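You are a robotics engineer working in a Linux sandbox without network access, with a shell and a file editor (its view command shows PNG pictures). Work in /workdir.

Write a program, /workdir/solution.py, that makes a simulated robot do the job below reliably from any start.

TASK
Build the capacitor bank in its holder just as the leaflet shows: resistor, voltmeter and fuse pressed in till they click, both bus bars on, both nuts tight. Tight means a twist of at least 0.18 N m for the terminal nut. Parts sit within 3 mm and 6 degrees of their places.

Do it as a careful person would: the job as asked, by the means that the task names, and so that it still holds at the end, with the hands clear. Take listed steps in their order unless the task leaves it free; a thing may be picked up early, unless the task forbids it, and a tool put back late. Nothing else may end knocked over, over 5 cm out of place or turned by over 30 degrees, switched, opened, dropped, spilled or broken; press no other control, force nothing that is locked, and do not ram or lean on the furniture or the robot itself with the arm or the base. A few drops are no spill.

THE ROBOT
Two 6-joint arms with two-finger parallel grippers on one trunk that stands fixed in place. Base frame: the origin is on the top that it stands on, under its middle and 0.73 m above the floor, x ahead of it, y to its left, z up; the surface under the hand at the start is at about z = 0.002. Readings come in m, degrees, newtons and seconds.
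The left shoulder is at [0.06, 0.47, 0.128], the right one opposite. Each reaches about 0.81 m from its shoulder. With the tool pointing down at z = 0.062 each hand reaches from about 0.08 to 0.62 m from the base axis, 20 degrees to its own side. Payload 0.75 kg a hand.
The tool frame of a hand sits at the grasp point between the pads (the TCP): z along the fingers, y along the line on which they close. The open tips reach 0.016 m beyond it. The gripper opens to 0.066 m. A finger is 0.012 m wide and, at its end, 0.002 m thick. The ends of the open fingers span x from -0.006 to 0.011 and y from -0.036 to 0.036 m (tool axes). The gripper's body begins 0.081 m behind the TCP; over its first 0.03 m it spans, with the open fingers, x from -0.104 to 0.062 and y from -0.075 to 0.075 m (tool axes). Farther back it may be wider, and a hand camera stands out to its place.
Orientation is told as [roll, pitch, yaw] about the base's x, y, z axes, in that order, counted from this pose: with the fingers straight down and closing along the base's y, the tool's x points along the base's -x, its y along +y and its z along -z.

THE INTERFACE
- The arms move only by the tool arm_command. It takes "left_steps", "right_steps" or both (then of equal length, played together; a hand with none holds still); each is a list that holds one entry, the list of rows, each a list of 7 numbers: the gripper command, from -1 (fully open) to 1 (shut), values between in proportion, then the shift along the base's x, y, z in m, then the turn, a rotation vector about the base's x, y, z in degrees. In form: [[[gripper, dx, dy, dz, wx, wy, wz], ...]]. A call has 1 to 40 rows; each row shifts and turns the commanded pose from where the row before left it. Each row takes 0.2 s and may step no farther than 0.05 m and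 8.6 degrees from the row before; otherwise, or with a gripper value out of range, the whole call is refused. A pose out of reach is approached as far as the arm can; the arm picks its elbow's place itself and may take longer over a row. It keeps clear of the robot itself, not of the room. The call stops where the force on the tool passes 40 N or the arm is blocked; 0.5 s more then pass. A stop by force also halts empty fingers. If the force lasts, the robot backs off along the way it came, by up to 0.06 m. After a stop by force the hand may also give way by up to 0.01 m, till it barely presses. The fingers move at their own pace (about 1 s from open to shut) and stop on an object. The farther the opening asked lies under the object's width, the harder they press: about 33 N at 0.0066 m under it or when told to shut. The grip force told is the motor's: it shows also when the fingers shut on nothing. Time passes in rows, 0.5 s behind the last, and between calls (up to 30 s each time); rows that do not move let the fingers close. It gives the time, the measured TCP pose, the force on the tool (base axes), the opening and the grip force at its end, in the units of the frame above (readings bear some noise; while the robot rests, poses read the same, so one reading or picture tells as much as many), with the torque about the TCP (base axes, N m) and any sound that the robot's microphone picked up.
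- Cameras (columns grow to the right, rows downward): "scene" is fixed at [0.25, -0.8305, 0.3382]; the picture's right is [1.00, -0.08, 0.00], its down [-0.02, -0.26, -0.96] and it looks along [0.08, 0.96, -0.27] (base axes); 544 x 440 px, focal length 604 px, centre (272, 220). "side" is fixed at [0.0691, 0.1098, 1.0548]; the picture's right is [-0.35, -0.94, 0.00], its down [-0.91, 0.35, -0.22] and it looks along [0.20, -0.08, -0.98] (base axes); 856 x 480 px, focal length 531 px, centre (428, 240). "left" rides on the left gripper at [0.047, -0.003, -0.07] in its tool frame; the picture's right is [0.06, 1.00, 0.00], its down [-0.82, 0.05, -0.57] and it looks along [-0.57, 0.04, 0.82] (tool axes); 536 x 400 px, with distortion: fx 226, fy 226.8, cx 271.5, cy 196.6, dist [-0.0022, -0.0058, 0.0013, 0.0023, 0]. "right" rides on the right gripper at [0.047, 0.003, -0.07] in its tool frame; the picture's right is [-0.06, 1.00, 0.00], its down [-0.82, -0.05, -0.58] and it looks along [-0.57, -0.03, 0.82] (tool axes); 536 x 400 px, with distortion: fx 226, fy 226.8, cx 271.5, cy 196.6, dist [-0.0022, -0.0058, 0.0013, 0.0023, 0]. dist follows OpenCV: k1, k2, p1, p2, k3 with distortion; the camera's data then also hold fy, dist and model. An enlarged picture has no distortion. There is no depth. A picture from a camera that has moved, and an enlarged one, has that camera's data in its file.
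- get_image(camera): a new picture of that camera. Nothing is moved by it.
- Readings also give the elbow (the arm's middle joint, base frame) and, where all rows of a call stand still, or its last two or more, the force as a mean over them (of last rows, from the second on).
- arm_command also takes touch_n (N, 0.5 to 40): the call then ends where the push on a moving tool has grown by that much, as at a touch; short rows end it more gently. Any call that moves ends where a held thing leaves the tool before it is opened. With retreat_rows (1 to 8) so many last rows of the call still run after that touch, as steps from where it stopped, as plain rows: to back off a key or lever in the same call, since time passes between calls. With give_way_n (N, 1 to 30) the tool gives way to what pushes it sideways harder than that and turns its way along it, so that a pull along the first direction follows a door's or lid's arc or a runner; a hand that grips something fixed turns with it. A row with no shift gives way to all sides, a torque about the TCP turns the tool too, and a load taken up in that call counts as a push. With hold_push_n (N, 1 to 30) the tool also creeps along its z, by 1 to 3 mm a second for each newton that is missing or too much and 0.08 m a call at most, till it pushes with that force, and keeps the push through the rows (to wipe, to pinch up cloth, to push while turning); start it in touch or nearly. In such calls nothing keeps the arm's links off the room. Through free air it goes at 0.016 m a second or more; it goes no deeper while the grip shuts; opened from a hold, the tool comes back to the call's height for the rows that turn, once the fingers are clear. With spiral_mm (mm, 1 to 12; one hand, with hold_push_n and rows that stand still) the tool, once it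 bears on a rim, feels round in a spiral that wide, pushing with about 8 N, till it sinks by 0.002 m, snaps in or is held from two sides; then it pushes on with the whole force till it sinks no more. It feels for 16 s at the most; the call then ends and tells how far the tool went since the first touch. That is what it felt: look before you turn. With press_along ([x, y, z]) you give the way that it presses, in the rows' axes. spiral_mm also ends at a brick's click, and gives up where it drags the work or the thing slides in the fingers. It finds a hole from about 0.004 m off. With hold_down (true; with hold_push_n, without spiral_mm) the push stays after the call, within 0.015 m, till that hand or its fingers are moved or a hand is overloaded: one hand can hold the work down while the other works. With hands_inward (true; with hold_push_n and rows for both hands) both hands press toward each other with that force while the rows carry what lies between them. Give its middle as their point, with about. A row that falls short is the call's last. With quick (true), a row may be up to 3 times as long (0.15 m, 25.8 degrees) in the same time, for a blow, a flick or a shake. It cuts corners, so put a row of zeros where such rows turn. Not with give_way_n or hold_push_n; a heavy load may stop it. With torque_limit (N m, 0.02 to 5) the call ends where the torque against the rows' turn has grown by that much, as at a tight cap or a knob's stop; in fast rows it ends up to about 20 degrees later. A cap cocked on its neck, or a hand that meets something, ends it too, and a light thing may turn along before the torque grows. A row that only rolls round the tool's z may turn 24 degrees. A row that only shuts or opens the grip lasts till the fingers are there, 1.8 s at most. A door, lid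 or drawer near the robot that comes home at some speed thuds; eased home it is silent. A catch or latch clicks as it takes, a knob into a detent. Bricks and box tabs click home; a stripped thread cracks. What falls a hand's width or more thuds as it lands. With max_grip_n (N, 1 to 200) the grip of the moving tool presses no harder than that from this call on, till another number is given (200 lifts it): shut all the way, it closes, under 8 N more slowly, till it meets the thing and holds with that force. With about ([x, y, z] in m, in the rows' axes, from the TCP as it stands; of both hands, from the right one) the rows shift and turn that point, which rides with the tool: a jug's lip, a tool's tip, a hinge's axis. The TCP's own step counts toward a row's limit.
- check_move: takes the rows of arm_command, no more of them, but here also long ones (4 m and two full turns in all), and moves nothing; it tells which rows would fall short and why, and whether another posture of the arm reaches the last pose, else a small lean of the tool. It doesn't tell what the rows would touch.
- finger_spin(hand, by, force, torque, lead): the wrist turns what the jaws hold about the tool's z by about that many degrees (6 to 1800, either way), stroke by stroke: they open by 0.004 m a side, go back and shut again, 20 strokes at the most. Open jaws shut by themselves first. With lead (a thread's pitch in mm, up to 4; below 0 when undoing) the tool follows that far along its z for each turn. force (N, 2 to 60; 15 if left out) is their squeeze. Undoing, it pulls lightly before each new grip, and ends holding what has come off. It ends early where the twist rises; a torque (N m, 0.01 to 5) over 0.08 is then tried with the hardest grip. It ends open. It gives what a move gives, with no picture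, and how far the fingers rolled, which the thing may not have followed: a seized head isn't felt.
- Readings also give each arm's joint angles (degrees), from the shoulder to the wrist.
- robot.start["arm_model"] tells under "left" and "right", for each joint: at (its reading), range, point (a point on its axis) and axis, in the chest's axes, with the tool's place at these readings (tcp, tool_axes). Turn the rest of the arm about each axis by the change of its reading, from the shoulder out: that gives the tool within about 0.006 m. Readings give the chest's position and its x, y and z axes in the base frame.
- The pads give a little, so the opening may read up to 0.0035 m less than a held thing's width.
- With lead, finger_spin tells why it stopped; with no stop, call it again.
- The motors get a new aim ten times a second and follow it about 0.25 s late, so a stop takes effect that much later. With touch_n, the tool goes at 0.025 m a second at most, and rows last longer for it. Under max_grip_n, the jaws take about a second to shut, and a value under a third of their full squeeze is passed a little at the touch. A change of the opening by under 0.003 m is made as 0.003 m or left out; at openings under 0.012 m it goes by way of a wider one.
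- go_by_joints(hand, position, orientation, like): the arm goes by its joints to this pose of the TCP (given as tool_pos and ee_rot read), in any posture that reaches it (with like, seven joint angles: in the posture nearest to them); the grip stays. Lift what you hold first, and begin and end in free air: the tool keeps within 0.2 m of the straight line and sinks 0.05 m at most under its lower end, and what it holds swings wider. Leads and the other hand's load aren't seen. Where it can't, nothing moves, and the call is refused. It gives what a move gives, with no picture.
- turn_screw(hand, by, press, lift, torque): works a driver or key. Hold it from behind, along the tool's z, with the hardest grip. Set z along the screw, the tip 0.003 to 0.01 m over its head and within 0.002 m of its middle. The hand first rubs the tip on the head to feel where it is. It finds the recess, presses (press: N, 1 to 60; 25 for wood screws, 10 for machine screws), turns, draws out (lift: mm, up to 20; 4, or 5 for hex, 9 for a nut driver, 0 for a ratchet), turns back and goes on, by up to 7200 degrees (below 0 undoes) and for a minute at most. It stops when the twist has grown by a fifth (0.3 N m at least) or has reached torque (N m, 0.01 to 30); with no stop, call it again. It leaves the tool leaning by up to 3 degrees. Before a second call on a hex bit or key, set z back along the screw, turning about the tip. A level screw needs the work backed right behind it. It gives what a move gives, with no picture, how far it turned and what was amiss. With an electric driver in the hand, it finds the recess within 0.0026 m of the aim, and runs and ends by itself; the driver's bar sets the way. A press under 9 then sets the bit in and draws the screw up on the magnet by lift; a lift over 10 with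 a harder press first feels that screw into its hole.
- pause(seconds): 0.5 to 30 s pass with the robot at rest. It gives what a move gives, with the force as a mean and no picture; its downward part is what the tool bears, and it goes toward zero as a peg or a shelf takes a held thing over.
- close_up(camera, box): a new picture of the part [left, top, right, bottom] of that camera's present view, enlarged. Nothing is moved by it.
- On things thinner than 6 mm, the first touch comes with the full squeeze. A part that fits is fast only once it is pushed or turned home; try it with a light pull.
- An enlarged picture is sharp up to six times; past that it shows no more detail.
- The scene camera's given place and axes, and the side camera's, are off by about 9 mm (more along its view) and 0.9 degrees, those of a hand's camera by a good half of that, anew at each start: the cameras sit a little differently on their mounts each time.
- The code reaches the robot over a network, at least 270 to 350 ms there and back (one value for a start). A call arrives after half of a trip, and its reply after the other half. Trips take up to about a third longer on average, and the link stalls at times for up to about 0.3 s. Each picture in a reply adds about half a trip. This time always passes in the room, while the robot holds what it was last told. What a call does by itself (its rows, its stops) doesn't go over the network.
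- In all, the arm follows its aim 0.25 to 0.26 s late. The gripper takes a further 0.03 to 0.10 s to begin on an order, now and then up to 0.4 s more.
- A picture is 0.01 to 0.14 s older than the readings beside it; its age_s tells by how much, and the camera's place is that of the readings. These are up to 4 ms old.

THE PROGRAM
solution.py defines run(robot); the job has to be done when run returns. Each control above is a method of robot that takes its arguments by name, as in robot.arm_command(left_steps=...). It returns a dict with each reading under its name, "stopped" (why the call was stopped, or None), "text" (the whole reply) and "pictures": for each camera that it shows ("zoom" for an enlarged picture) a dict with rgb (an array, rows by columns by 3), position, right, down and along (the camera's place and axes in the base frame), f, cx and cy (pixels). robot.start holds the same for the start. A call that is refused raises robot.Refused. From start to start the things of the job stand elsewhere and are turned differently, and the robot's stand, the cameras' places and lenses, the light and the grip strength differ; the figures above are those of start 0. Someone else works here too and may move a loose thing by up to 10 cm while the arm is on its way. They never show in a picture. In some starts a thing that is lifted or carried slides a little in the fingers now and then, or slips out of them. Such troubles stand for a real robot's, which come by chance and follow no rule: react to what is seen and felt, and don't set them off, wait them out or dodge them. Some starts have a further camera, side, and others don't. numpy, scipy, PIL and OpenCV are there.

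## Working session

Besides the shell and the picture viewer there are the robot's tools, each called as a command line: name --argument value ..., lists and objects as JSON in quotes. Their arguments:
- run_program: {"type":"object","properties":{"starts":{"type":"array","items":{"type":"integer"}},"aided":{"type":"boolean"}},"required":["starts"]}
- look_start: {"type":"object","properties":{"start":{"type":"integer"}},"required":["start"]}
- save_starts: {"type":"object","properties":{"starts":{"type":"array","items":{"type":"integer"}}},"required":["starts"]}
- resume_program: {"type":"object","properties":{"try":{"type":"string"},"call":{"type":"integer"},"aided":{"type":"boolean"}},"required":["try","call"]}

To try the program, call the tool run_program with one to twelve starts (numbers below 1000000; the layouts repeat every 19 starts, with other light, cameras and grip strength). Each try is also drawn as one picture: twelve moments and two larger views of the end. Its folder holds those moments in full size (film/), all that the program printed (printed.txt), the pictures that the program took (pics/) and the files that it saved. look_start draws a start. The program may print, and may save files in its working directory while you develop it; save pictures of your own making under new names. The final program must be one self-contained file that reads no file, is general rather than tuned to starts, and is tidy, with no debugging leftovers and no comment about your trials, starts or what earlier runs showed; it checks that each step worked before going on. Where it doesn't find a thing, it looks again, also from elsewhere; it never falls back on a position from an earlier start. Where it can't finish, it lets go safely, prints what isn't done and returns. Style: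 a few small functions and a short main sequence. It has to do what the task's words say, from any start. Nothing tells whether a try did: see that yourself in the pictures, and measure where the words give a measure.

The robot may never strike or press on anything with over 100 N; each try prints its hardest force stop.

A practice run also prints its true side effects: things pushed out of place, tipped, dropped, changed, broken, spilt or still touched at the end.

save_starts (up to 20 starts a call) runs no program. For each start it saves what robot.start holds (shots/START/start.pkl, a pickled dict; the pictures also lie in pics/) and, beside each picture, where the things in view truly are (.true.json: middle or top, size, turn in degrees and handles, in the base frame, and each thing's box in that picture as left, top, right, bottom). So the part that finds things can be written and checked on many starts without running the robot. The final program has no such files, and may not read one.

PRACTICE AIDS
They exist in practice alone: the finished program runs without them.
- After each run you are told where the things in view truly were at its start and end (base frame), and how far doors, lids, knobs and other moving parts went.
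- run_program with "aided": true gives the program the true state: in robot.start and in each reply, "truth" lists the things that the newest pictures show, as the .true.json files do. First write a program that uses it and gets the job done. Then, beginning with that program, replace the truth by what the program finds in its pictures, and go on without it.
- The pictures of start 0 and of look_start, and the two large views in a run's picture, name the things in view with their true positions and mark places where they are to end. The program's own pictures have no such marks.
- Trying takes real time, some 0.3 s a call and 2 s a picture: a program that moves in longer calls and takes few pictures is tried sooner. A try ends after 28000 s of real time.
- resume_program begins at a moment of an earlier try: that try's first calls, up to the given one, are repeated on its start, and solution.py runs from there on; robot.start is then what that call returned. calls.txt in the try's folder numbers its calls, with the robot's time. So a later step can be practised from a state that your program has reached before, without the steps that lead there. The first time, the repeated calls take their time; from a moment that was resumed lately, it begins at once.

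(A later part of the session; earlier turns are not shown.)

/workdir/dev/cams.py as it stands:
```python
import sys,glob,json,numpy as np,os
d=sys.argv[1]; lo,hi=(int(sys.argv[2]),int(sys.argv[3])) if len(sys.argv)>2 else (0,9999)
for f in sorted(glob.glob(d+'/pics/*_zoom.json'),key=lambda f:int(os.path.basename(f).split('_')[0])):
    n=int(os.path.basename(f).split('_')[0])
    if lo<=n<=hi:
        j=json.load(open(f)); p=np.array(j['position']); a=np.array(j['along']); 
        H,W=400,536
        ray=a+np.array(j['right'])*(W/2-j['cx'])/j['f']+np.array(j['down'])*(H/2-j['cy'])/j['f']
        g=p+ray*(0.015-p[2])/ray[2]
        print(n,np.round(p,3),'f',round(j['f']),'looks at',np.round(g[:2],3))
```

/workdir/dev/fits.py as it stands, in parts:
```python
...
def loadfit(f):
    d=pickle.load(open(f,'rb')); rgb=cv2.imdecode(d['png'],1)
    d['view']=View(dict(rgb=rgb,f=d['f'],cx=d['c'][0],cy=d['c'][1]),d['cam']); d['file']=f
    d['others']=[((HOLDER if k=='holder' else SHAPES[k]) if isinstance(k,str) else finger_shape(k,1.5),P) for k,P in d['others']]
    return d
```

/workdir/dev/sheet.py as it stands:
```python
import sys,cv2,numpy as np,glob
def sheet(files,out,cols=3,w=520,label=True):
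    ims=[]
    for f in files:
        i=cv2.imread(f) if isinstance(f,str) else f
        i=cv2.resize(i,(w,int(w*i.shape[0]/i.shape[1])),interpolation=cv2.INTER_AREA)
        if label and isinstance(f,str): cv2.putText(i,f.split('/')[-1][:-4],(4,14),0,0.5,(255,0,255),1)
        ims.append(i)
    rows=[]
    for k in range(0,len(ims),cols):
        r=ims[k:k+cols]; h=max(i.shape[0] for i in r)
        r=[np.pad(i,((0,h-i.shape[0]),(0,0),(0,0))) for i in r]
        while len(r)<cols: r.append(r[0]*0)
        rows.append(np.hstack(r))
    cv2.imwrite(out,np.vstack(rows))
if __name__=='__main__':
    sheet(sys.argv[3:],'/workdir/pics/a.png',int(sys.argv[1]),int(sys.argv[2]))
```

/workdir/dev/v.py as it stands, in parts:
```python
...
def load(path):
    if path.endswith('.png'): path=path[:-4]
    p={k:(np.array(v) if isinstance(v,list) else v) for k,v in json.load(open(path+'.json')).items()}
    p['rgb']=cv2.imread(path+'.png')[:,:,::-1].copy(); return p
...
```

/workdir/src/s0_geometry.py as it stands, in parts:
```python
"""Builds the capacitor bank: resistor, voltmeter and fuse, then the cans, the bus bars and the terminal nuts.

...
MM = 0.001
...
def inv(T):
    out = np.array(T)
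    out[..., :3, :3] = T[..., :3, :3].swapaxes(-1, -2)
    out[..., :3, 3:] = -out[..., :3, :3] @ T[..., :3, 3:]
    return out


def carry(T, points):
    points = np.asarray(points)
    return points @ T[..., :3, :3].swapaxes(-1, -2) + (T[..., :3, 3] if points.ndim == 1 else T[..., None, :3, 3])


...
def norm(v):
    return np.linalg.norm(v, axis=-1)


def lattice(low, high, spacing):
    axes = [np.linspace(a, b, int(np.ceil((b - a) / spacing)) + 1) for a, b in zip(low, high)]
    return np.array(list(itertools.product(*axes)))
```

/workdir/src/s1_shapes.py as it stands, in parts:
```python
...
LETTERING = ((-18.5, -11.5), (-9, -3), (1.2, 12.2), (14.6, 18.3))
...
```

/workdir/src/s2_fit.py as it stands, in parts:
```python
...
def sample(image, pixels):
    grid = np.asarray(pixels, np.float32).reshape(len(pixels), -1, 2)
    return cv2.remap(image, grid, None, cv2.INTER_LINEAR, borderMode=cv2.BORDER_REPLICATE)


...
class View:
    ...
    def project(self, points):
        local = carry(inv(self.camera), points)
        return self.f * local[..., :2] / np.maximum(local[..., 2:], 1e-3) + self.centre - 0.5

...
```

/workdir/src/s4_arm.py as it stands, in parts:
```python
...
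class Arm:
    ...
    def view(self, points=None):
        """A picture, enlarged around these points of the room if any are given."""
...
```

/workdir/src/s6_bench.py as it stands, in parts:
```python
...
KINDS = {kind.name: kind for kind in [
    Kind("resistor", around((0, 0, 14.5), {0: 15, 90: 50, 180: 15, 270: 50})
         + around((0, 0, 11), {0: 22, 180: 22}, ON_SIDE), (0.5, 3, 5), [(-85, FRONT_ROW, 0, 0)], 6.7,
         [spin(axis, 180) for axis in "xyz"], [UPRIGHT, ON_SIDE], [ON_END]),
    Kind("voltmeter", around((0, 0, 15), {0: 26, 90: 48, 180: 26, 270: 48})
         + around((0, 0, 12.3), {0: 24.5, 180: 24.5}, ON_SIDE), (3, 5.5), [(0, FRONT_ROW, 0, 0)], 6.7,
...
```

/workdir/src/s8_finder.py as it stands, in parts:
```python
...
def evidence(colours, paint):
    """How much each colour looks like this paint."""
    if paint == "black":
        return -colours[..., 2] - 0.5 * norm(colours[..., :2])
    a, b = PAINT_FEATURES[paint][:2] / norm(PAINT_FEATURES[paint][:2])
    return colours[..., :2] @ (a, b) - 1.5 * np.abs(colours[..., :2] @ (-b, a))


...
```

View /workdir/pics/a.png

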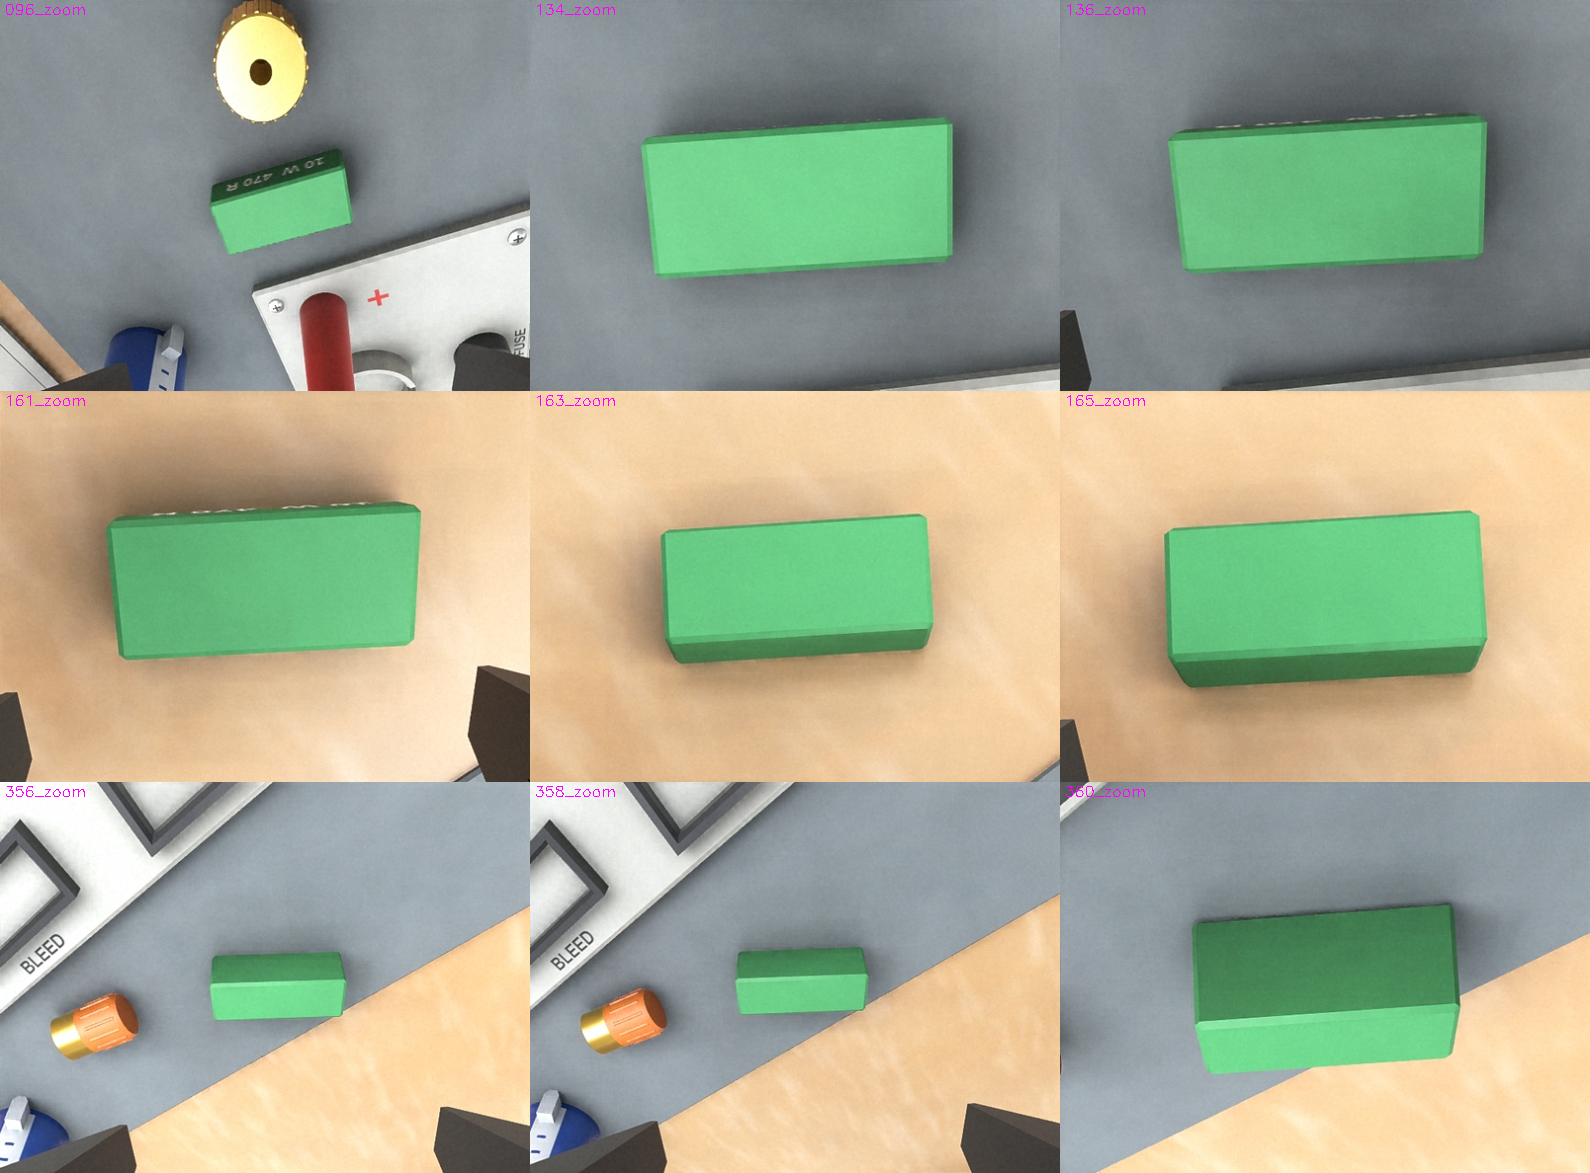

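```bash
cd /workdir/dev; cat fits.py; cat > r1.py <<'EOF'
import os; os.environ['SRC']='s*_*.py'
from fits import *
kind=KINDS['resistor']
G=lattice((-20,-5.5,22),(20,5.5,22),0.5)
INK=(np.abs(G[:,1])<2.2)&np.any([(G[:,0]>a)&(G[:,0]<b) for a,b in LETTERING],0)
def lettering(view,T):
    sight=carry(inv(T),view.camera[:3,3])-(0,0,.022)
    g=evidence(sample(view.features,view.project(carry(T,G*MM)))[:,0],'green')
    return sight[2]/norm(sight),1-g[INK].mean()/g[~INK].mean()
rows=[]
for f in sorted(glob.glob('/workdir/runs/02[0-8]_*/fits/*resis*.pkl')):
    raw=pickle.load(open(f,'rb'))
    if raw['who'] not in('examine','look_at') or raw['share']<.6: continue
    d=loadfit(f); v=d['view']; T=d['out']
    r=[lettering(v,T@L) for L in kind.lookalikes]
    rows.append((f[14:].replace('/fits',''),raw['who'],T[2,2],r))
pickle.dump(rows,open('/tmp/r1.pkl','wb'))
for f,who,up,r in rows: print(f[:28],who[:4],f'up {up:.1f}',f'top {r[0][0]:.2f}: {r[0][1]:.2f} / {r[3][1]:.2f}' if r[0][0]>0 else '', f'bottom {r[1][0]:.2f}: {r[1][1]:.2f} / {r[2][1]:.2f}' if r[1][0]>0 else '') if who=='examine' else None
EOF
OMP_NUM_THREADS=1 python3 r1.py | head -150
```

```text
import os
os.environ.setdefault('SRC','s[0-9]_*.py')
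from core import *
def loadfit(f):
    d=pickle.load(open(f,'rb')); rgb=cv2.imdecode(d['png'],1)
    d['view']=View(dict(rgb=rgb,f=d['f'],cx=d['c'][0],cy=d['c'][1]),d['cam']); d['file']=f
    d['others']=[((HOLDER if k=='holder' else SHAPES[k]) if isinstance(k,str) else finger_shape(k,1.5),P) for k,P in d['others']]
    return dTraceback (most recent call last):
  File "/workdir/dev/r1.py", line 13, in <module>
    if raw['who'] not in('examine','look_at') or raw['share']<.6: continue
                                                 ~~~^^^^^^^^^
KeyError: 'share'
```

```bash
cd /workdir/dev; sed -i "s/raw\['share'\]/raw.get('share',0)/; s/raw\['who'\] not/raw.get('who') not/" r1.py; OMP_NUM_THREADS=1 python3 r1.py | head -150
```

```text
025_start110/073_resis.pkl exam up 0.0  bottom 0.39: 0.66 / 0.88
025_start110/073_resisx.pkl exam up 0.0 top 0.39: 0.89 / 0.67 
025_start111/070_resis.pkl exam up 0.0 top 0.66: 1.37 / 1.11 
025_start111/070_resisx.pkl exam up 0.0 top 0.66: 1.37 / 1.11 
025_start111/148_resis.pkl exam up 0.0  bottom 0.33: -0.04 / -0.04
025_start111/148_resisx.pkl exam up 0.0  bottom 0.33: -0.04 / -0.04
025_start112/072_resis.pkl exam up -0.0 top 0.61: 0.67 / 0.51 
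025_start112/072_resisx.pkl exam up -0.0 top 0.61: 0.68 / 0.51 
025_start113/069_resis.pkl exam up -0.0  bottom 0.40: 0.00 / 0.01
025_start113/069_resisx.pkl exam up -0.0  bottom 0.40: 0.00 / 0.01
025_start114/070_resis.pkl exam up -0.0  bottom 0.50: 0.63 / 0.79
025_start114/070_resisx.pkl exam up 0.0 top 0.50: 0.82 / 0.64 
025_start115/072_resis.pkl exam up 0.0  bottom 0.42: -0.01 / -0.01
025_start115/072_resisx.pkl exam up 0.0  bottom 0.42: -0.01 / -0.01
025_start116/072_resis.pkl exam up -0.0  bottom 0.44: -0.01 / -0.01
025_start116/072_resisx.pkl exam up -0.0  bottom 0.44: -0.01 / -0.01
025_start117/070_resis.pkl exam up -0.0  bottom 0.40: -0.01 / -0.01
025_start117/070_resisx.pkl exam up -0.0  bottom 0.40: -0.01 / -0.01
025_start118/068_resis.pkl exam up -0.0 top 0.41: 1.07 / 0.84 
025_start118/068_resisx.pkl exam up -0.0 top 0.41: 1.08 / 0.84 
025_start119/070_resis.pkl exam up -0.0 top 0.62: 0.96 / 0.76 
025_start119/070_resisx.pkl exam up -0.0 top 0.62: 0.97 / 0.76 
027_start120/071_resis.pkl exam up 0.0  bottom 0.43: 0.02 / 0.00
027_start120/071_resisx.pkl exam up 0.0  bottom 0.43: 0.02 / 0.00
027_start120/128_resis.pkl exam up 1.0 top 0.86: 0.82 / 0.63 
027_start120/128_resisxx.pkl exam up 1.0 top 0.86: 0.63 / 0.82 
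027_start120/128_resisxxx.pk exam up 1.0 top 0.86: 0.81 / 0.63 
027_start120/128_resisxxxx.p exam up 1.0 top 0.86: 0.82 / 0.63 
027_start121/069_resis.pkl exam up 0.0 top 0.45: 0.75 / 0.57 
027_start121/069_resisx.pkl exam up 0.0 top 0.45: 0.75 / 0.57 
027_start122/070_resis.pkl exam up 0.0 top 0.42: 0.94 / 0.73 
027_start122/070_resisx.pkl exam up 0.0 top 0.42: 0.94 / 0.74 
027_start122/102_resis.pkl exam up -0.0  bottom 0.42: -0.06 / -0.06
027_start122/102_resisx.pkl exam up -0.0  bottom 0.41: -0.06 / -0.07
027_start122/102_resisxx.pkl exam up 0.0 top 0.42: -0.08 / -0.07 
027_start122/102_resisxxx.pk exam up 0.0 top 0.41: -0.08 / -0.08 
027_start122/102_resisxxxx.p exam up -0.0  bottom 0.41: -0.06 / -0.06
027_start122/131_resis.pkl exam up 0.0 top 0.43: 0.46 / 0.62 
027_start122/131_resisx.pkl exam up 0.0  bottom 0.43: 0.61 / 0.45
027_start122/131_resisxxxx.p exam up -0.0 top 0.43: 0.63 / 0.47 
027_start122/159_resis.pkl exam up 1.0 top 0.70: 0.69 / 0.53 
027_start122/159_resisx.pkl exam up 1.0 top 0.70: 0.53 / 0.69 
027_start122/159_resisxx.pkl exam up 0.0  bottom 0.64: -0.00 / -0.00
027_start122/159_resisxxx.pk exam up -0.0 top 0.64: -0.00 / -0.00 
027_start122/159_resisxxxx.p exam up 1.0 top 0.70: 0.69 / 0.53 
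027_start123/072_resis.pkl exam up 0.0  bottom 0.60: 0.01 / -0.00
027_start123/072_resisx.pkl exam up 0.0  bottom 0.61: 0.01 / -0.00
027_start124/071_resis.pkl exam up -0.0  bottom 0.41: -0.03 / -0.03
027_start124/071_resisx.pkl exam up -0.0  bottom 0.42: -0.03 / -0.03
027_start125/073_resis.pkl exam up 0.0 top 0.44: 0.63 / 0.46 
027_start125/073_resisx.pkl exam up 0.0 top 0.44: 0.63 / 0.46 
027_start126/071_resis.pkl exam up 0.0 top 0.44: 0.78 / 0.58 
027_start126/071_resisx.pkl exam up 0.0 top 0.44: 0.78 / 0.58 
027_start127/070_resis.pkl exam up 0.0 top 0.42: 0.83 / 0.60 
027_start127/070_resisx.pkl exam up 0.0 top 0.42: 0.83 / 0.60 
027_start128/072_resis.pkl exam up -0.0  bottom 0.43: -0.00 / -0.01
027_start128/072_resisx.pkl exam up -0.0  bottom 0.43: -0.00 / -0.01
027_start130/070_resis.pkl exam up 0.0 top 0.65: 18.65 / -84.03 
027_start130/070_resisx.pkl exam up 0.0 top 0.65: 18.25 / -100.54 
027_start130/102_resis.pkl exam up -0.0 top 0.42: 1.08 / 0.80 
027_start130/102_resisx.pkl exam up 0.0  bottom 0.42: 0.78 / 1.05
027_start130/102_resisxxxx.p exam up -0.0 top 0.42: 1.08 / 0.80 
027_start130/130_resis.pkl exam up 1.0 top 0.70: 0.95 / 0.76 
027_start130/130_resisx.pkl exam up 1.0 top 0.70: 0.76 / 0.95 
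027_start130/130_resisxx.pkl exam up 0.0  bottom 0.64: -0.01 / -0.02
027_start130/130_resisxxx.pk exam up -0.0 top 0.64: -0.02 / -0.01 
027_start130/130_resisxxxx.p exam up 1.0 top 0.70: 0.95 / 0.76 
028_start140/069_resis.pkl exam up 0.0 top 0.44: 0.92 / 0.70 
028_start140/069_resisx.pkl exam up 0.0 top 0.44: 0.92 / 0.70 
028_start141/070_resis.pkl exam up 0.0 top 0.39: 0.78 / 0.58 
028_start141/070_resisx.pkl exam up 0.0 top 0.39: 0.78 / 0.58 
028_start142/070_resis.pkl exam up 0.0  bottom 0.62: 0.00 / 0.01
028_start142/070_resisx.pkl exam up 0.0  bottom 0.62: 0.00 / 0.01
028_start143/071_resis.pkl exam up -0.0  bottom 0.44: -0.01 / -0.01
028_start143/071_resisx.pkl exam up -0.0  bottom 0.44: -0.01 / -0.01
028_start144/073_resis.pkl exam up 0.0 top 0.44: 0.68 / 0.51 
028_start144/073_resisx.pkl exam up 0.0 top 0.44: 0.68 / 0.51 
028_start145/071_resis.pkl exam up 0.0 top 0.45: 0.82 / 0.62 
028_start145/071_resisx.pkl exam up 0.0 top 0.44: 0.82 / 0.63 
028_start146/070_resis.pkl exam up 0.0 top 0.42: 0.79 / 0.59 
028_start146/070_resisx.pkl exam up 0.0 top 0.43: 0.82 / 0.61 
028_start147/072_resis.pkl exam up -0.0  bottom 0.41: -0.01 / -0.01
028_start147/072_resisx.pkl exam up -0.0  bottom 0.42: -0.01 / -0.01
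028_start148/073_resis.pkl exam up -0.0  bottom 0.42: 0.63 / 0.83
028_start148/073_resisx.pkl exam up 0.0 top 0.43: 0.85 / 0.65 
028_start149/070_resis.pkl exam up -0.0 top 0.41: 0.89 / 0.67 
028_start149/070_resisx.pkl exam up 0.0 top 0.41: 0.88 / 0.66 
028_start150/072_resis.pkl exam up 0.0 top 0.43: 0.79 / 0.59 
028_start150/072_resisx.pkl exam up -0.0 top 0.43: 0.79 / 0.60 
028_start151/069_resis.pkl exam up -0.0  bottom 0.40: -0.01 / -0.01
028_start151/069_resisx.pkl exam up -0.0  bottom 0.40: -0.01 / -0.01
```

```bash
cd /workdir; python3 dev/cams.py runs/029_start207 95 960 | awk '{$1=$1};1' | tail -n +1 | awk '{printf "%s | ", $0; if (NR%2==0) print ""}' | sed 's/looks at//g; s/\[ /[/g'
```

```text
95 [0.392 0.217 0.173] f 538  [0.464 0.102] | 99 [0.336 -0.342 0.2 ] f 515  [0.396 -0.241] | 
101 [0.397 -0.15 0.192] f 591  [0.444 -0.062] | 103 [0.419 -0.197 0.192] f 635  [0.464 -0.105] | 
106 [0.207 -0.22 0.191] f 701  [0.175 -0.117] | 110 [0.481 0.097 0.203] f 740  [0.48 0.091] | 
112 [0.494 0.096 0.143] f 553  [0.482 0.088] | 120 [0.499 0.101 0.119] f 410  [0.479 0.083] | 
122 [0.142 0.082 0.204] f 416  [0.149 0.142] | 137 [0.14 0.093 0.142] f 559  [0.143 0.105] | 
139 [0.215 0.067 0.21 ] f 1115  [0.152 0.119] | 142 [0.204 0.074 0.142] f 794  [0.151 0.118] | 
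148 [0.177 0.09 0.126] f 560  [0.145 0.124] | 151 [0.317 0.113 0.145] f 560  [0.009 -0.074] | 
164 [0.342 0.135 0.068] f 788  [0.246 0.071] | 166 [0.217 0.101 0.197] f 710  [0.243 0.082] | 
168 [0.215 0.102 0.152] f 574  [0.243 0.081] | 176 [0.215 0.105 0.122] f 420  [0.251 0.077] | 
178 [0.319 0.19 0.206] f 424  [0.342 0.113] | 181 [0.32 0.188 0.134] f 424  [0.331 0.146] | 
182 [0.32 0.188 0.134] f 296  [0.33 0.149] | 198 [0.372 -0.263 0.205] f 727  [0.378 -0.247] | 
200 [0.368 -0.256 0.155] f 558  [0.378 -0.252] | 207 [0.362 -0.261 0.134] f 419  [0.386 -0.256] | 
209 [0.319 0.081 0.222] f 419  [0.287 0.045] | 213 [0.325 0.084 0.149] f 421  [0.302 0.06 ] | 
214 [0.325 0.084 0.149] f 332  [0.303 0.072] | 232 [0.4 -0.032 0.195] f 1002  [0.44 -0.061] | 
234 [0.411 -0.043 0.134] f 705  [0.446 -0.066] | 244 [0.416 -0.045 0.199] f 1000  [0.443 -0.059] | 
246 [0.427 -0.053 0.14 ] f 711  [0.449 -0.064] | 255 [0.445 -0.068 0.115] f 502  [0.452 -0.071] | 
257 [0.241 0.053 0.145] f 514  [-1.367 1.246] | 271 [0.275 0.029 0.042] f 735  [0.021 0.239] | 
275 [0.136 0.106 0.202] f 947  [0.149 0.119] | 277 [0.134 0.105 0.155] f 736  [0.149 0.12 ] | 
283 [0.125 0.098 0.132] f 555  [0.157 0.126] | 285 [0.305 -0.052 0.219] f 558  [0.326 0.028] | 
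288 [0.305 -0.056 0.15 ] f 562  [0.319 -0. ] | 289 [0.305 -0.056 0.15 ] f 330  [0.317 -0.019] | 
311 [0.304 -0.057 0.148] f 562  [0.316 -0.002] | 312 [0.304 -0.057 0.148] f 324  [0.317 -0.021] | 
334 [0.485 0.268 0.196] f 510  [0.467 0.226] | 336 [0.483 0.268 0.178] f 468  [0.47 0.222] | 
342 [0.48 0.27 0.144] f 300  [0.477 0.199] | 344 [0.334 0.075 0.232] f 308  [0.427 0.179] | 
347 [0.337 0.074 0.162] f 311  [0.394 0.137] | 348 [0.337 0.074 0.162] f 378  [0.366 0.115] | 
362 [0.275 0.087 0.228] f 488  [0.397 0.114] | 364 [0.47 0.361 0.195] f 609  [0.433 0.321] | 
366 [0.468 0.361 0.17 ] f 527  [0.435 0.316] | 373 [0.467 0.358 0.141] f 322  [0.422 0.298] | 
376 [0.374 0.186 0.233] f 328  [0.386 0.068] | 379 [0.379 0.181 0.167] f 327  [0.384 0.106] | 
380 [0.379 0.181 0.166] f 378  [0.385 0.15 ] | 397 [0.38 0.176 0.245] f 464  [0.363 0.144] | 
399 [0.36 0.369 0.196] f 608  [0.347 0.325] | 402 [0.36 0.37 0.169] f 520  [0.349 0.319] | 
409 [0.36 0.369 0.148] f 328  [0.345 0.295] | 411 [0.374 0.08 0.231] f 334  [0.388 -0.035] | 
414 [0.377 0.08 0.166] f 334  [0.386 0.001] | 415 [0.377 0.08 0.166] f 379  [0.385 0.046] | 
432 [0.324 0.121 0.229] f 467  [0.396 0.029] | 434 [0.274 0.398 0.186] f 476  [0.311 0.461] | 
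436 [0.275 0.399 0.16 ] f 418  [0.314 0.461] | 444 [0.279 0.404 0.135] f 296  [0.32 0.483] | 
446 [0.359 0.038 0.221] f 299  [0.431 -0.088] | 450 [0.363 0.035 0.154] f 298  [0.408 -0.048] | 
451 [0.363 0.035 0.154] f 341  [0.407 -0.022] | 467 [0.324 0.068 0.228] f 467  [0.397 -0.025] | 
469 [0.171 0.253 0.194] f 319  [0.229 0.21 ] | 471 [0.18 0.256 0.146] f 272  [0.237 0.217] | 
479 [0.181 0.256 0.122] f 223  [0.215 0.197] | 481 [0.364 0.161 0.207] f 222  [0.371 0.041] | 
484 [0.367 0.159 0.202] f 222  [0.37 0.047] | 485 [0.367 0.159 0.202] f 354  [0.373 0.104] | 
504 [0.272 0.116 0.292] f 214  [0.268 0.127] | 508 [0.28 -0.196 0.186] f 343  [0.286 -0.087] | 
510 [0.292 -0.188 0.138] f 294  [0.3 -0.098] | 517 [0.282 -0.187 0.114] f 249  [0.294 -0.097] | 
519 [0.384 -0.058 0.199] f 250  [0.425 0.105] | 522 [0.385 -0.058 0.187] f 250  [0.423 0.093] | 
523 [0.384 -0.058 0.187] f 315  [0.383 0.059] | 540 [0.293 -0.004 0.283] f 214  [0.257 0.012] | 
542 [0.511 -0.143 0.191] f 816  [0.465 -0.097] | 544 [0.513 -0.136 0.14 ] f 640  [0.47 -0.101] | 
552 [0.511 -0.138 0.106] f 471  [0.463 -0.099] | 554 [0.381 -0.127 0.198] f 471  [0.382 -0.02 ] | 
557 [0.381 -0.126 0.196] f 474  [0.384 -0.022] | 558 [0.381 -0.126 0.195] f 313  [0.39 -0.05] | 
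658 [0.414 -0.073 0.281] f 777  [0.358 -0.063] | 660 [0.256 -0.129 0.187] f 945  [0.173 -0.11 ] | 
662 [0.25 -0.129 0.132] f 748  [0.181 -0.113] | 671 [0.243 -0.129 0.103] f 550  [0.167 -0.115] | 
673 [0.306 -0. 0.19 ] f 554  [0.153 0.025] | 685 [0.313 -0.004 0.127] f 712  [0.241 0.013] | 
688 [0.206 0.006 0.197] f 989  [0.245 0.022] | 690 [0.203 0.01 0.143] f 755  [0.245 0.023] | 
696 [0.201 0.013 0.115] f 569  [0.254 0.025] | 698 [0.32 0.195 0.204] f 566  [0.414 0.221] | 
702 [0.323 0.193 0.195] f 566  [0.405 0.223] | 703 [0.323 0.193 0.195] f 286  [0.39 0.218] | 
724 [0.382 0.171 0.28 ] f 665  [0.351 0.206] | 726 [0.363 0.226 0.347] f 214  [0.37 0.008] | 
728 [0.34 0.194 0.34 ] f 214  [0.571 0.216] | 730 [0.404 0.072 0.197] f 757  [0.497 0.09 ] | 
732 [0.087 0.204 0.339] f 214  [0.329 0.236] | 735 [0.233 0.206 0.342] f 214  [0.468 0.221] | 
737 [0.393 0.187 0.342] f 214  [0.623 0.201] | 740 [0.391 -0.182 0.344] f 214  [0.61 -0.166] | 
742 [0.231 -0.198 0.346] f 214  [0.438 -0.189] | 744 [0.072 -0.2 0.346] f 214  [0.269 -0.215] | 
746 [0.49 -0.049 0.225] f 705  [0.51 0.089] | 748 [0.492 -0.045 0.223] f 711  [0.511 0.091] | 
752 [0.411 0.062 0.176] f 878  [0.501 0.084] | 754 [0.42 0.068 0.113] f 725  [0.499 0.081] | 
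763 [0.433 0.069 0.09 ] f 565  [0.519 0.084] | 765 [0.22 0.071 0.183] f 568  [0.061 0.148] | 
777 [0.238 0.061 0.106] f 712  [0.16 0.101] | 779 [0.242 0.057 0.194] f 654  [0.161 0.108] | 
781 [0.242 0.058 0.195] f 649  [0.162 0.108] | 784 [0.168 0.104 0.206] f 1074  [0.146 0.12 ] | 
786 [0.157 0.105 0.147] f 782  [0.145 0.118] | 793 [0.138 0.106 0.125] f 573  [0.148 0.122] | 
795 [0.236 -0.104 0.208] f 566  [0.229 -0.076] | 808 [0.239 -0.096 0.139] f 755  [0.23 -0.093] | 
810 [0.288 -0.008 0.209] f 668  [0.223 -0.091] | 812 [0.288 -0.008 0.213] f 684  [0.222 -0.094] | 
816 [0.248 -0.166 0.213] f 1075  [0.241 -0.082] | 818 [0.253 -0.16 0.143] f 718  [0.251 -0.09 ] | 
823 [0.254 -0.133 0.128] f 568  [0.247 -0.09 ] | 825 [0.297 -0.18 0.147] f 590  [0.049 0.377] | 
838 [0.313 -0.216 0.066] f 761  [0.263 -0.068] | 840 [0.317 -0.172 0.198] f 630  [0.241 -0.081] | 
842 [0.316 -0.171 0.199] f 630  [0.241 -0.08 ] | 844 [0.252 -0.119 0.196] f 1113  [0.235 -0.095] | 
846 [0.257 -0.126 0.148] f 930  [0.239 -0.096] | 853 [0.259 -0.131 0.121] f 624  [0.238 -0.089] | 
856 [0.122 -0.094 0.215] f 633  [0.171 -0.104] | 869 [0.127 -0.097 0.15 ] f 911  [0.141 -0.094] | 
871 [0.256 -0.124 0.228] f 711  [0.122 -0.075] | 873 [0.255 -0.123 0.228] f 717  [0.122 -0.074] | 
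875 [0.303 -0.104 0.139] f 836  [0.117 -0.068] | 877 [0.285 -0.102 0.065] f 761  [0.13 -0.076] | 
885 [0.245 -0.103 0.056] f 583  [0.024 -0.065] | 887 [0.253 -0.008 0.224] f 583  [0.215 0.035] | 
902 [0.266 -0.034 0.149] f 755  [0.237 0.019] | 904 [0.297 -0.087 0.224] f 688  [0.224 0.037] | 
907 [0.194 0.016 0.196] f 908  [0.238 0.019] | 909 [0.195 0.021 0.143] f 713  [0.235 0.019] | 
916 [0.194 0.022 0.116] f 531  [0.243 0.016] | 918 [0.353 0.152 0.203] f 531  [0.372 0.25 ] | 
921 [0.358 0.15 0.195] f 544  [0.368 0.248] | 922 [0.358 0.15 0.195] f 298  [0.379 0.228] | 
```

```bash
cd /workdir; d=runs/029_start207/pics; python3 dev/sheet.py 4 400 $d/{688,690,696,698,702,703,724,730,552,554,557,558}_zoom.png; sed -n 695,725p runs/029_start207/calls.txt | tr '\n' ';'
```

```text
695 1383.7 s arm_command;696 1384.8 s arm_command;697 1386.3 s arm_command;698 1387.6 s arm_command;699 1389.1 s arm_command;700 1390.4 s arm_command;701 1391.9 s arm_command;702 1393.8 s arm_command;703 1394.2 s close_up;704 1403.4 s arm_command;705 1403.8 s close_up;706 1407.0 s arm_command;707 1408.2 s arm_command;708 1409.7 s arm_command;709 1411.2 s arm_command;710 1412.7 s arm_command;711 1414.2 s arm_command;712 1415.6 s arm_command;713 1417.3 s arm_command;714 1418.3 s arm_command;715 1419.8 s arm_command;716 1421.8 s arm_command;717 1422.2 s close_up;718 1424.8 s arm_command;719 1425.2 s close_up;720 1428.8 s arm_command;721 1429.2 s close_up;722 1467.0 s arm_command;723 1467.4 s close_up;724 1469.4 s arm_command;725 1469.8 s close_up;
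```

View /workdir/pics/a.png

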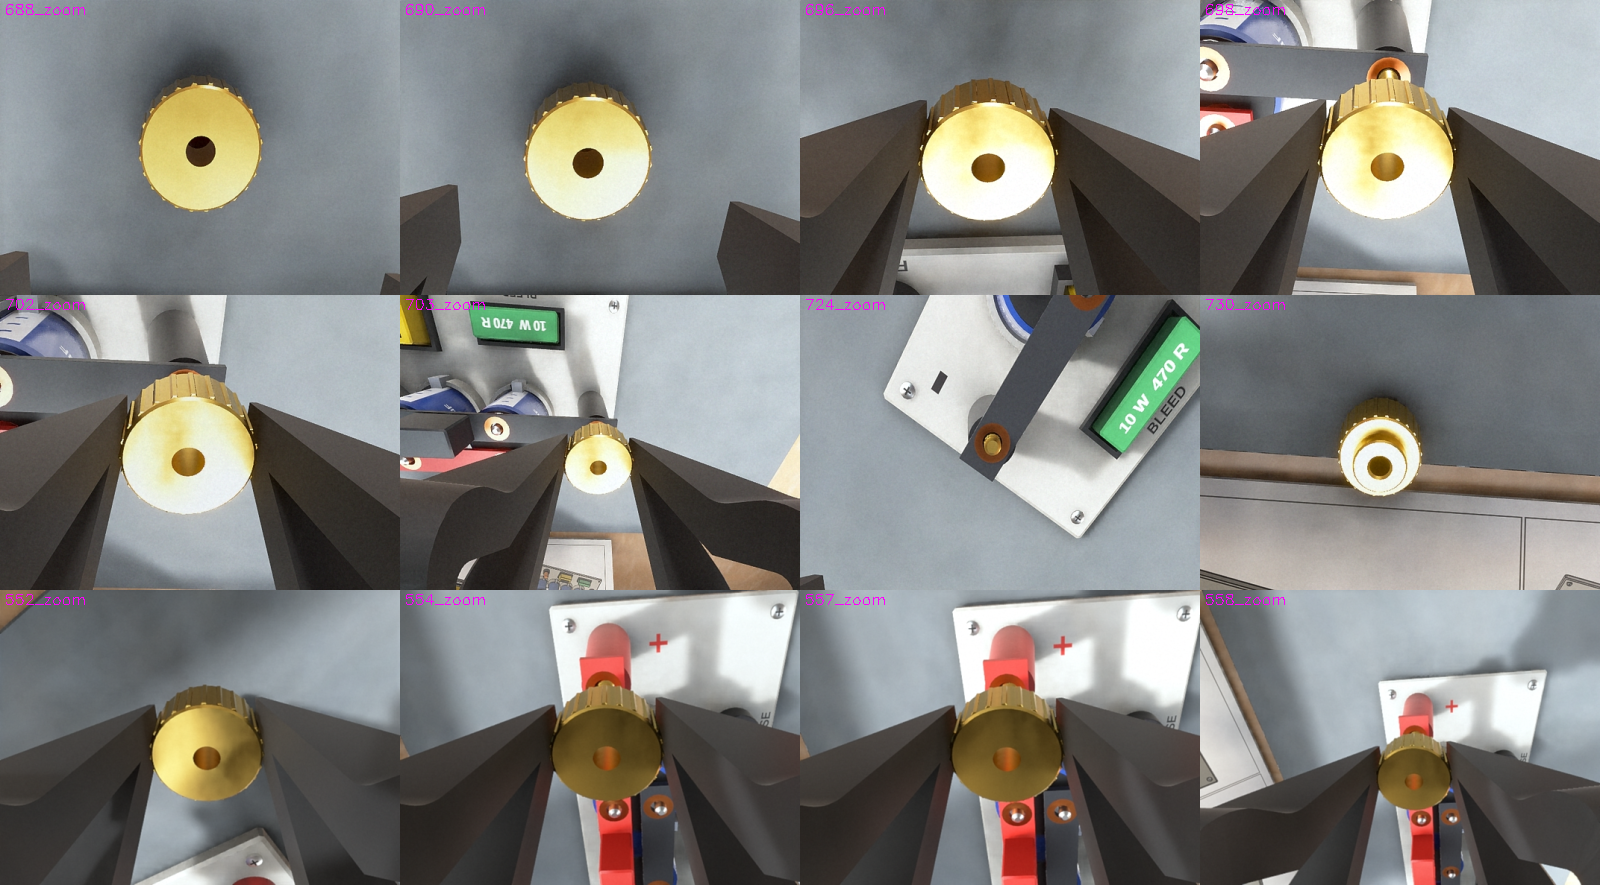

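```bash
cd /workdir; sed -n 672,720p runs/029_start207/calls.txt | tr '\n' ';'; echo; for s in 110 113; do grep -n -A32 "MOVE nut" runs/025_start$s/log.txt | grep -A22 "fit check_hold" | tail -16 | cut -c1-200;  done; grep -h -B6 -A2 "pushed" runs/025_start112/log.txt | tail -22 | cut -c1-220
```

```text
672 1300.1 s close_up;673 1305.7 s arm_command;674 1306.1 s close_up;675 1309.0 s arm_command;676 1309.5 s close_up;677 1312.4 s arm_command;678 1312.8 s close_up;679 1316.1 s arm_command;680 1320.8 s arm_command;681 1321.1 s close_up;682 1324.0 s arm_command;683 1324.4 s close_up;684 1327.3 s arm_command;685 1327.8 s close_up;686 1334.9 s arm_command;687 1335.3 s close_up;688 1338.2 s arm_command;689 1338.6 s close_up;690 1372.2 s arm_command;691 1378.4 s arm_command;692 1378.8 s close_up;693 1380.8 s arm_command;694 1381.2 s close_up;695 1383.7 s arm_command;696 1384.8 s arm_command;697 1386.3 s arm_command;698 1387.6 s arm_command;699 1389.1 s arm_command;700 1390.4 s arm_command;701 1391.9 s arm_command;702 1393.8 s arm_command;703 1394.2 s close_up;704 1403.4 s arm_command;705 1403.8 s close_up;706 1407.0 s arm_command;707 1408.2 s arm_command;708 1409.7 s arm_command;709 1411.2 s arm_command;710 1412.7 s arm_command;711 1414.2 s arm_command;712 1415.6 s arm_command;713 1417.3 s arm_command;714 1418.3 s arm_command;715 1419.8 s arm_command;716 1421.8 s arm_command;717 1422.2 s close_up;718 1424.8 s arm_command;719 1425.2 s close_up;720 1428.8 s arm_command;
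682-[656 1346.6]     trim miss [ 0.2  0.3 -0.1] max 0.4 rot [ 0.1  0.3 -0.1] z 89.6 lag [ 2.2 -2.  11.4] F [ 2.8 -5.4  2.2] short -0.7
683-[657 1347.9]     trim miss [ 0.4 -0.   2.1] max 0.5 rot [ 0.   0.2 -0.1] z 89.4 lag [ 1.8 -2.   9.6] F [ 3.  -4.9  1.7] short 1.8
684-[658 1349.3]     trim miss [ 0.1  0.4 -1. ] max 0.5 rot [0.  0.2 0.3] z 86.3 lag [ 1.9 -2.4 10.9] F [ 4.7 -5.   2.1] short -1.3
685-[659 1350.8]     trim miss [-0.7 -0.2  1.7] max 0.7 rot [-0.3 -0.   0.1] z 83.0 lag [ 2.6 -2.1 10. ] F [ 4.3 -7.4  6.7] short 0.9
686-[660 1352.3]     trim miss [-0.6 -0.2  4.9] max 0.7 rot [-0.7 -0.2  0.1] z 82.8 lag [ 3.1 -2.   5.9] F [ 3.1 -6.1 10.2] short 4.1
687-[661 1353.7]     trim miss [-0.4 -0.3  4.9] max 0.6 rot [-1.3 -0.7 -0.1] z 82.5 lag [ 3.4 -1.7  1.7] F [ 1.6 -3.1 13.1] short 4.2
688-[662 1354.8]   pushed False [0.6 6.2]
689-[663 1363.1]     roll (155, 10) [359.9  94.9 105.9] j6 154.2 M 0.05 0.0263 [(0.091, -65.0)]
690-[665 1365.7]     opening 38 -> 37.0 force 0.1 tool moved [ 0.2 -0.3  2.2  0.2  0.4  0.1]
691-[666 1369.8]     roll (-155, 22) [359.5  94.7 103.6] j6 -155.0 M 0.0 0.037 [(0.091, -65.0)]
692-[667 1371.1]     trim miss [-0.2 -0.7  2.8] max 0.8 rot [-1.4 -0.7  0. ] z 86.8 lag [ 2.4 -1.4 12.3] F [ 5.2 -5.4  1.6] short 2.3
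693-[668 1372.4]     trim miss [ 1.   0.2 -0.1] max 1.0 rot [-1.4 -1.1 -0.1] z 83.9 lag [ 1.3 -1.8 12.7] F [ 5.5 -7.5  1.7] short -0.5
694-[669 1374.0]     opening 0 -> 26.0 force 28.4 tool moved [ 0.4  1.3 -0.  -0.  -0.1  0.1]
695-[670 1385.1]     roll (155, 10) [359.8  94.9 100.4] j6 154.3 M 0.07 0.026 [(0.09, -15.0)]
696-[672 1387.7]     opening 38 -> 37.0 force 0.1 tool moved [-0.  -0.1  0.   0.   0.2 -0.2]
697-[673 1391.7]     roll (-155, 22) [359.2  95.3  99.2] j6 -154.8 M -0.01 0.037 [(0.09, -15.0)]
673-[661 1315.6]     trim miss [-0.   0.2  1.5] max 0.2 rot [ 0.2  0.1 -0. ] z 93.2 lag [-0.5 -1.9  7.6] F [ 2.1 -2.4  3.6] short 0.9
674-[662 1317.1]     trim miss [-0.6  0.8 -2. ] max 1.1 rot [0.2 0.1 0.2] z 87.2 lag [ 0.2 -2.7 10.3] F [ 3.8 -4.9  2.4] short -2.6
675-[663 1318.3]     trim miss [-0.7  0.8  0.2] max 1.2 rot [0.2 0.1 0.2] z 87.0 lag [ 0.9 -3.4 10.1] F [-0.6 -0.6  0.9] short 0.2
676-[664 1319.6]     trim miss [-0.1 -0.  -0.6] max 0.1 rot [-0.1 -0.1 -0.2] z 86.2 lag [ 0.8 -3.3 10.7] F [-1.6  0.2 -0.3] short -0.6
677-[665 1321.0]     trim miss [-0.3  0.   1.6] max 0.3 rot [-0.2 -0.1 -0.2] z 82.8 lag [ 1.1 -3.4  9.9] F [ 4.4 -4.7  6.2] short 0.8
678-[666 1322.5]     trim miss [-0.1 -0.1  4.9] max 0.2 rot [-0.7 -0.5 -0.1] z 82.5 lag [ 1.2 -3.3  5.8] F [ 3.7 -3.1 11.2] short 4.1
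679-[667 1323.9]     trim miss [-0.  -0.2  4.8] max 0.2 rot [-1.2 -0.9 -0. ] z 82.0 lag [ 1.2 -3.1  1.8] F [ 1.8 -1.9 14.8] short 4.0
680-[668 1325.0]   pushed False [0.1 6.5]
681-[669 1331.7]     roll (155, 10) [358.5  94.4 107.5] j6 155.2 M 0.0 0.026 [(0.091, -67.0)]
682-[671 1334.2]     opening 38 -> 37.2 force 0.0 tool moved [ 1.1  0.2  0.3 -0.2  0.3  0. ]
683-[672 1338.2]     roll (-155, 22) [358.7  95.  106.3] j6 -154.5 M -0.06 0.0372 [(0.091, -67.0)]
684-[673 1339.7]     trim miss [ 1.1 -0.2  1.6] max 1.1 rot [-2.6 -1.3  0.1] z 87.1 lag [ 0.6 -2.4 12.3] F [ 4.2 -5.5  2.8] short 1.0
685-[674 1341.1]     trim miss [-0.7 -1.   1.3] max 1.3 rot [-2.9 -0.9  0.1] z 84.7 lag [ 1.5 -1.4 11.6] F [ 3.5 -5.5  3. ] short 0.7
686-[675 1342.5]     opening 0 -> 26.0 force 32.0 tool moved [-0.4 -0.8  0.4 -0.1  0.1  0.1]
687-[676 1353.8]     roll (155, 10) [358.8  94.2 100.1] j6 153.8 M 0.04 0.026 [(0.09, -15.0)]
688-[678 1356.5]     opening 38 -> 37.2 force 0.0 tool moved [ 0.8  0.4  0.2 -0.1  0.3  0. ]
[542 1031.8]     roll (155, 10) [383.2 -79.5 104.9] j6 154.3 M 0.02 0.0262 [(0.09, 105.0)]
[544 1034.4]     opening 38 -> 37.2 force 0.0 tool moved [-0.3  0.6  0.   0.   0.1 -0. ]
--
[614 1199.4]     trim miss [-0.6 -0.6 -1.2] max 1.0 rot [-0.7  0.  -0. ] z 5.5 lag [ 1.5  3.1 11.7] F [3.5 7.3 1.4] short -1.8
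[615 1200.9]       TRUTH terminal nut [243.   5.  12.] 86.0 1
[615 1200.9]     trim miss [-0.4 -0.3  0.9] max 0.6 rot [-0.5 -0.2 -0.1] z 3.0 lag [ 1.8  3.4 11.4] F [2.7 7.1 1.1] short 0.4
[616 1202.3]     trim miss [0.4 0.7 2.6] max 0.8 rot [-0.1 -0.3 -0. ] z 2.1 lag [1.5 2.7 9.3] F [5.5 9.1 6.7] short 2.0
[617 1203.7]     trim miss [0.4 0.8 3.4] max 1.1 rot [ 0.5 -0.6  0.1] z 1.9 lag [1.1 2.  6.4] F [4.6 7.2 8.8] short 2.9
[618 1205.0]     trim miss [0.6 0.9 3.4] max 1.3 rot [ 0.9 -0.7  0.2] z 1.6 lag [0.5 1.2 3.6] F [ 4.4  6.5 12.5] short 2.8
[619 1206.2]   pushed False [1.2 1.2]
[620 1207.7]     opening 38 -> 37.2 force 0.1 tool moved [-0.  -0.1  0.   0.1 -0.  -0. ]
[622 1209.7]   fit look_at nut share 0.93 moved [-0.4  0.   0.5  0.2  1.3 -0.2] at [245.3   1.    2.8]
--
[643 1250.0]     trim miss [-0.3  0.2  0.8] max 0.4 rot [ 1.  1. -0.] z 93.8 lag [ 0.8 -0.2  4.5] F [ 0.2 -0.9  3.3] short 0.2
[644 1251.5]     trim miss [-0.4  0.3 -2.4] max 0.6 rot [0.8 0.7 0.2] z 87.6 lag [ 1.2 -0.5  7.5] F [ 2.1 -2.3  2.4] short -2.9
[645 1253.0]     trim miss [ 0.3 -0.4  2.5] max 0.6 rot [0.5 0.3 0.3] z 85.2 lag [ 0.9 -0.1  5.8] F [ 2.  -2.   2.7] short 1.7
[646 1254.5]     trim miss [-0.1  0.4  1.8] max 0.5 rot [ 0.3 -0.   0.2] z 82.1 lag [ 1.1 -0.6  4.8] F [ 3.8 -4.  10. ] short 1.0
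[647 1256.0]     trim miss [-0.   0.3  4.9] max 0.3 rot [-0.3 -0.6  0.1] z 81.8 lag [ 1.1 -0.8  0.8] F [ 0.5  0.1 14.9] short 4.1
[648 1257.4]     trim miss [0.1 0.1 4.9] max 0.2 rot [-0.8 -1.1 -0.1] z 81.5 lag [ 0.9 -0.9 -3.3] F [-2.8  2.3 19.4] short 4.1
[649 1258.5]   pushed False [0.2 5.7]
[650 1266.0]     roll (155, 10) [365.6 190.5 103.5] j6 154.4 M 0.06 0.0262 [(0.091, -111.0)]
[652 1269.3]     opening 38 -> 37.2 force 0.0 tool moved [ 0.1 -0.1 -0.1  0.   0.   0. ]
```

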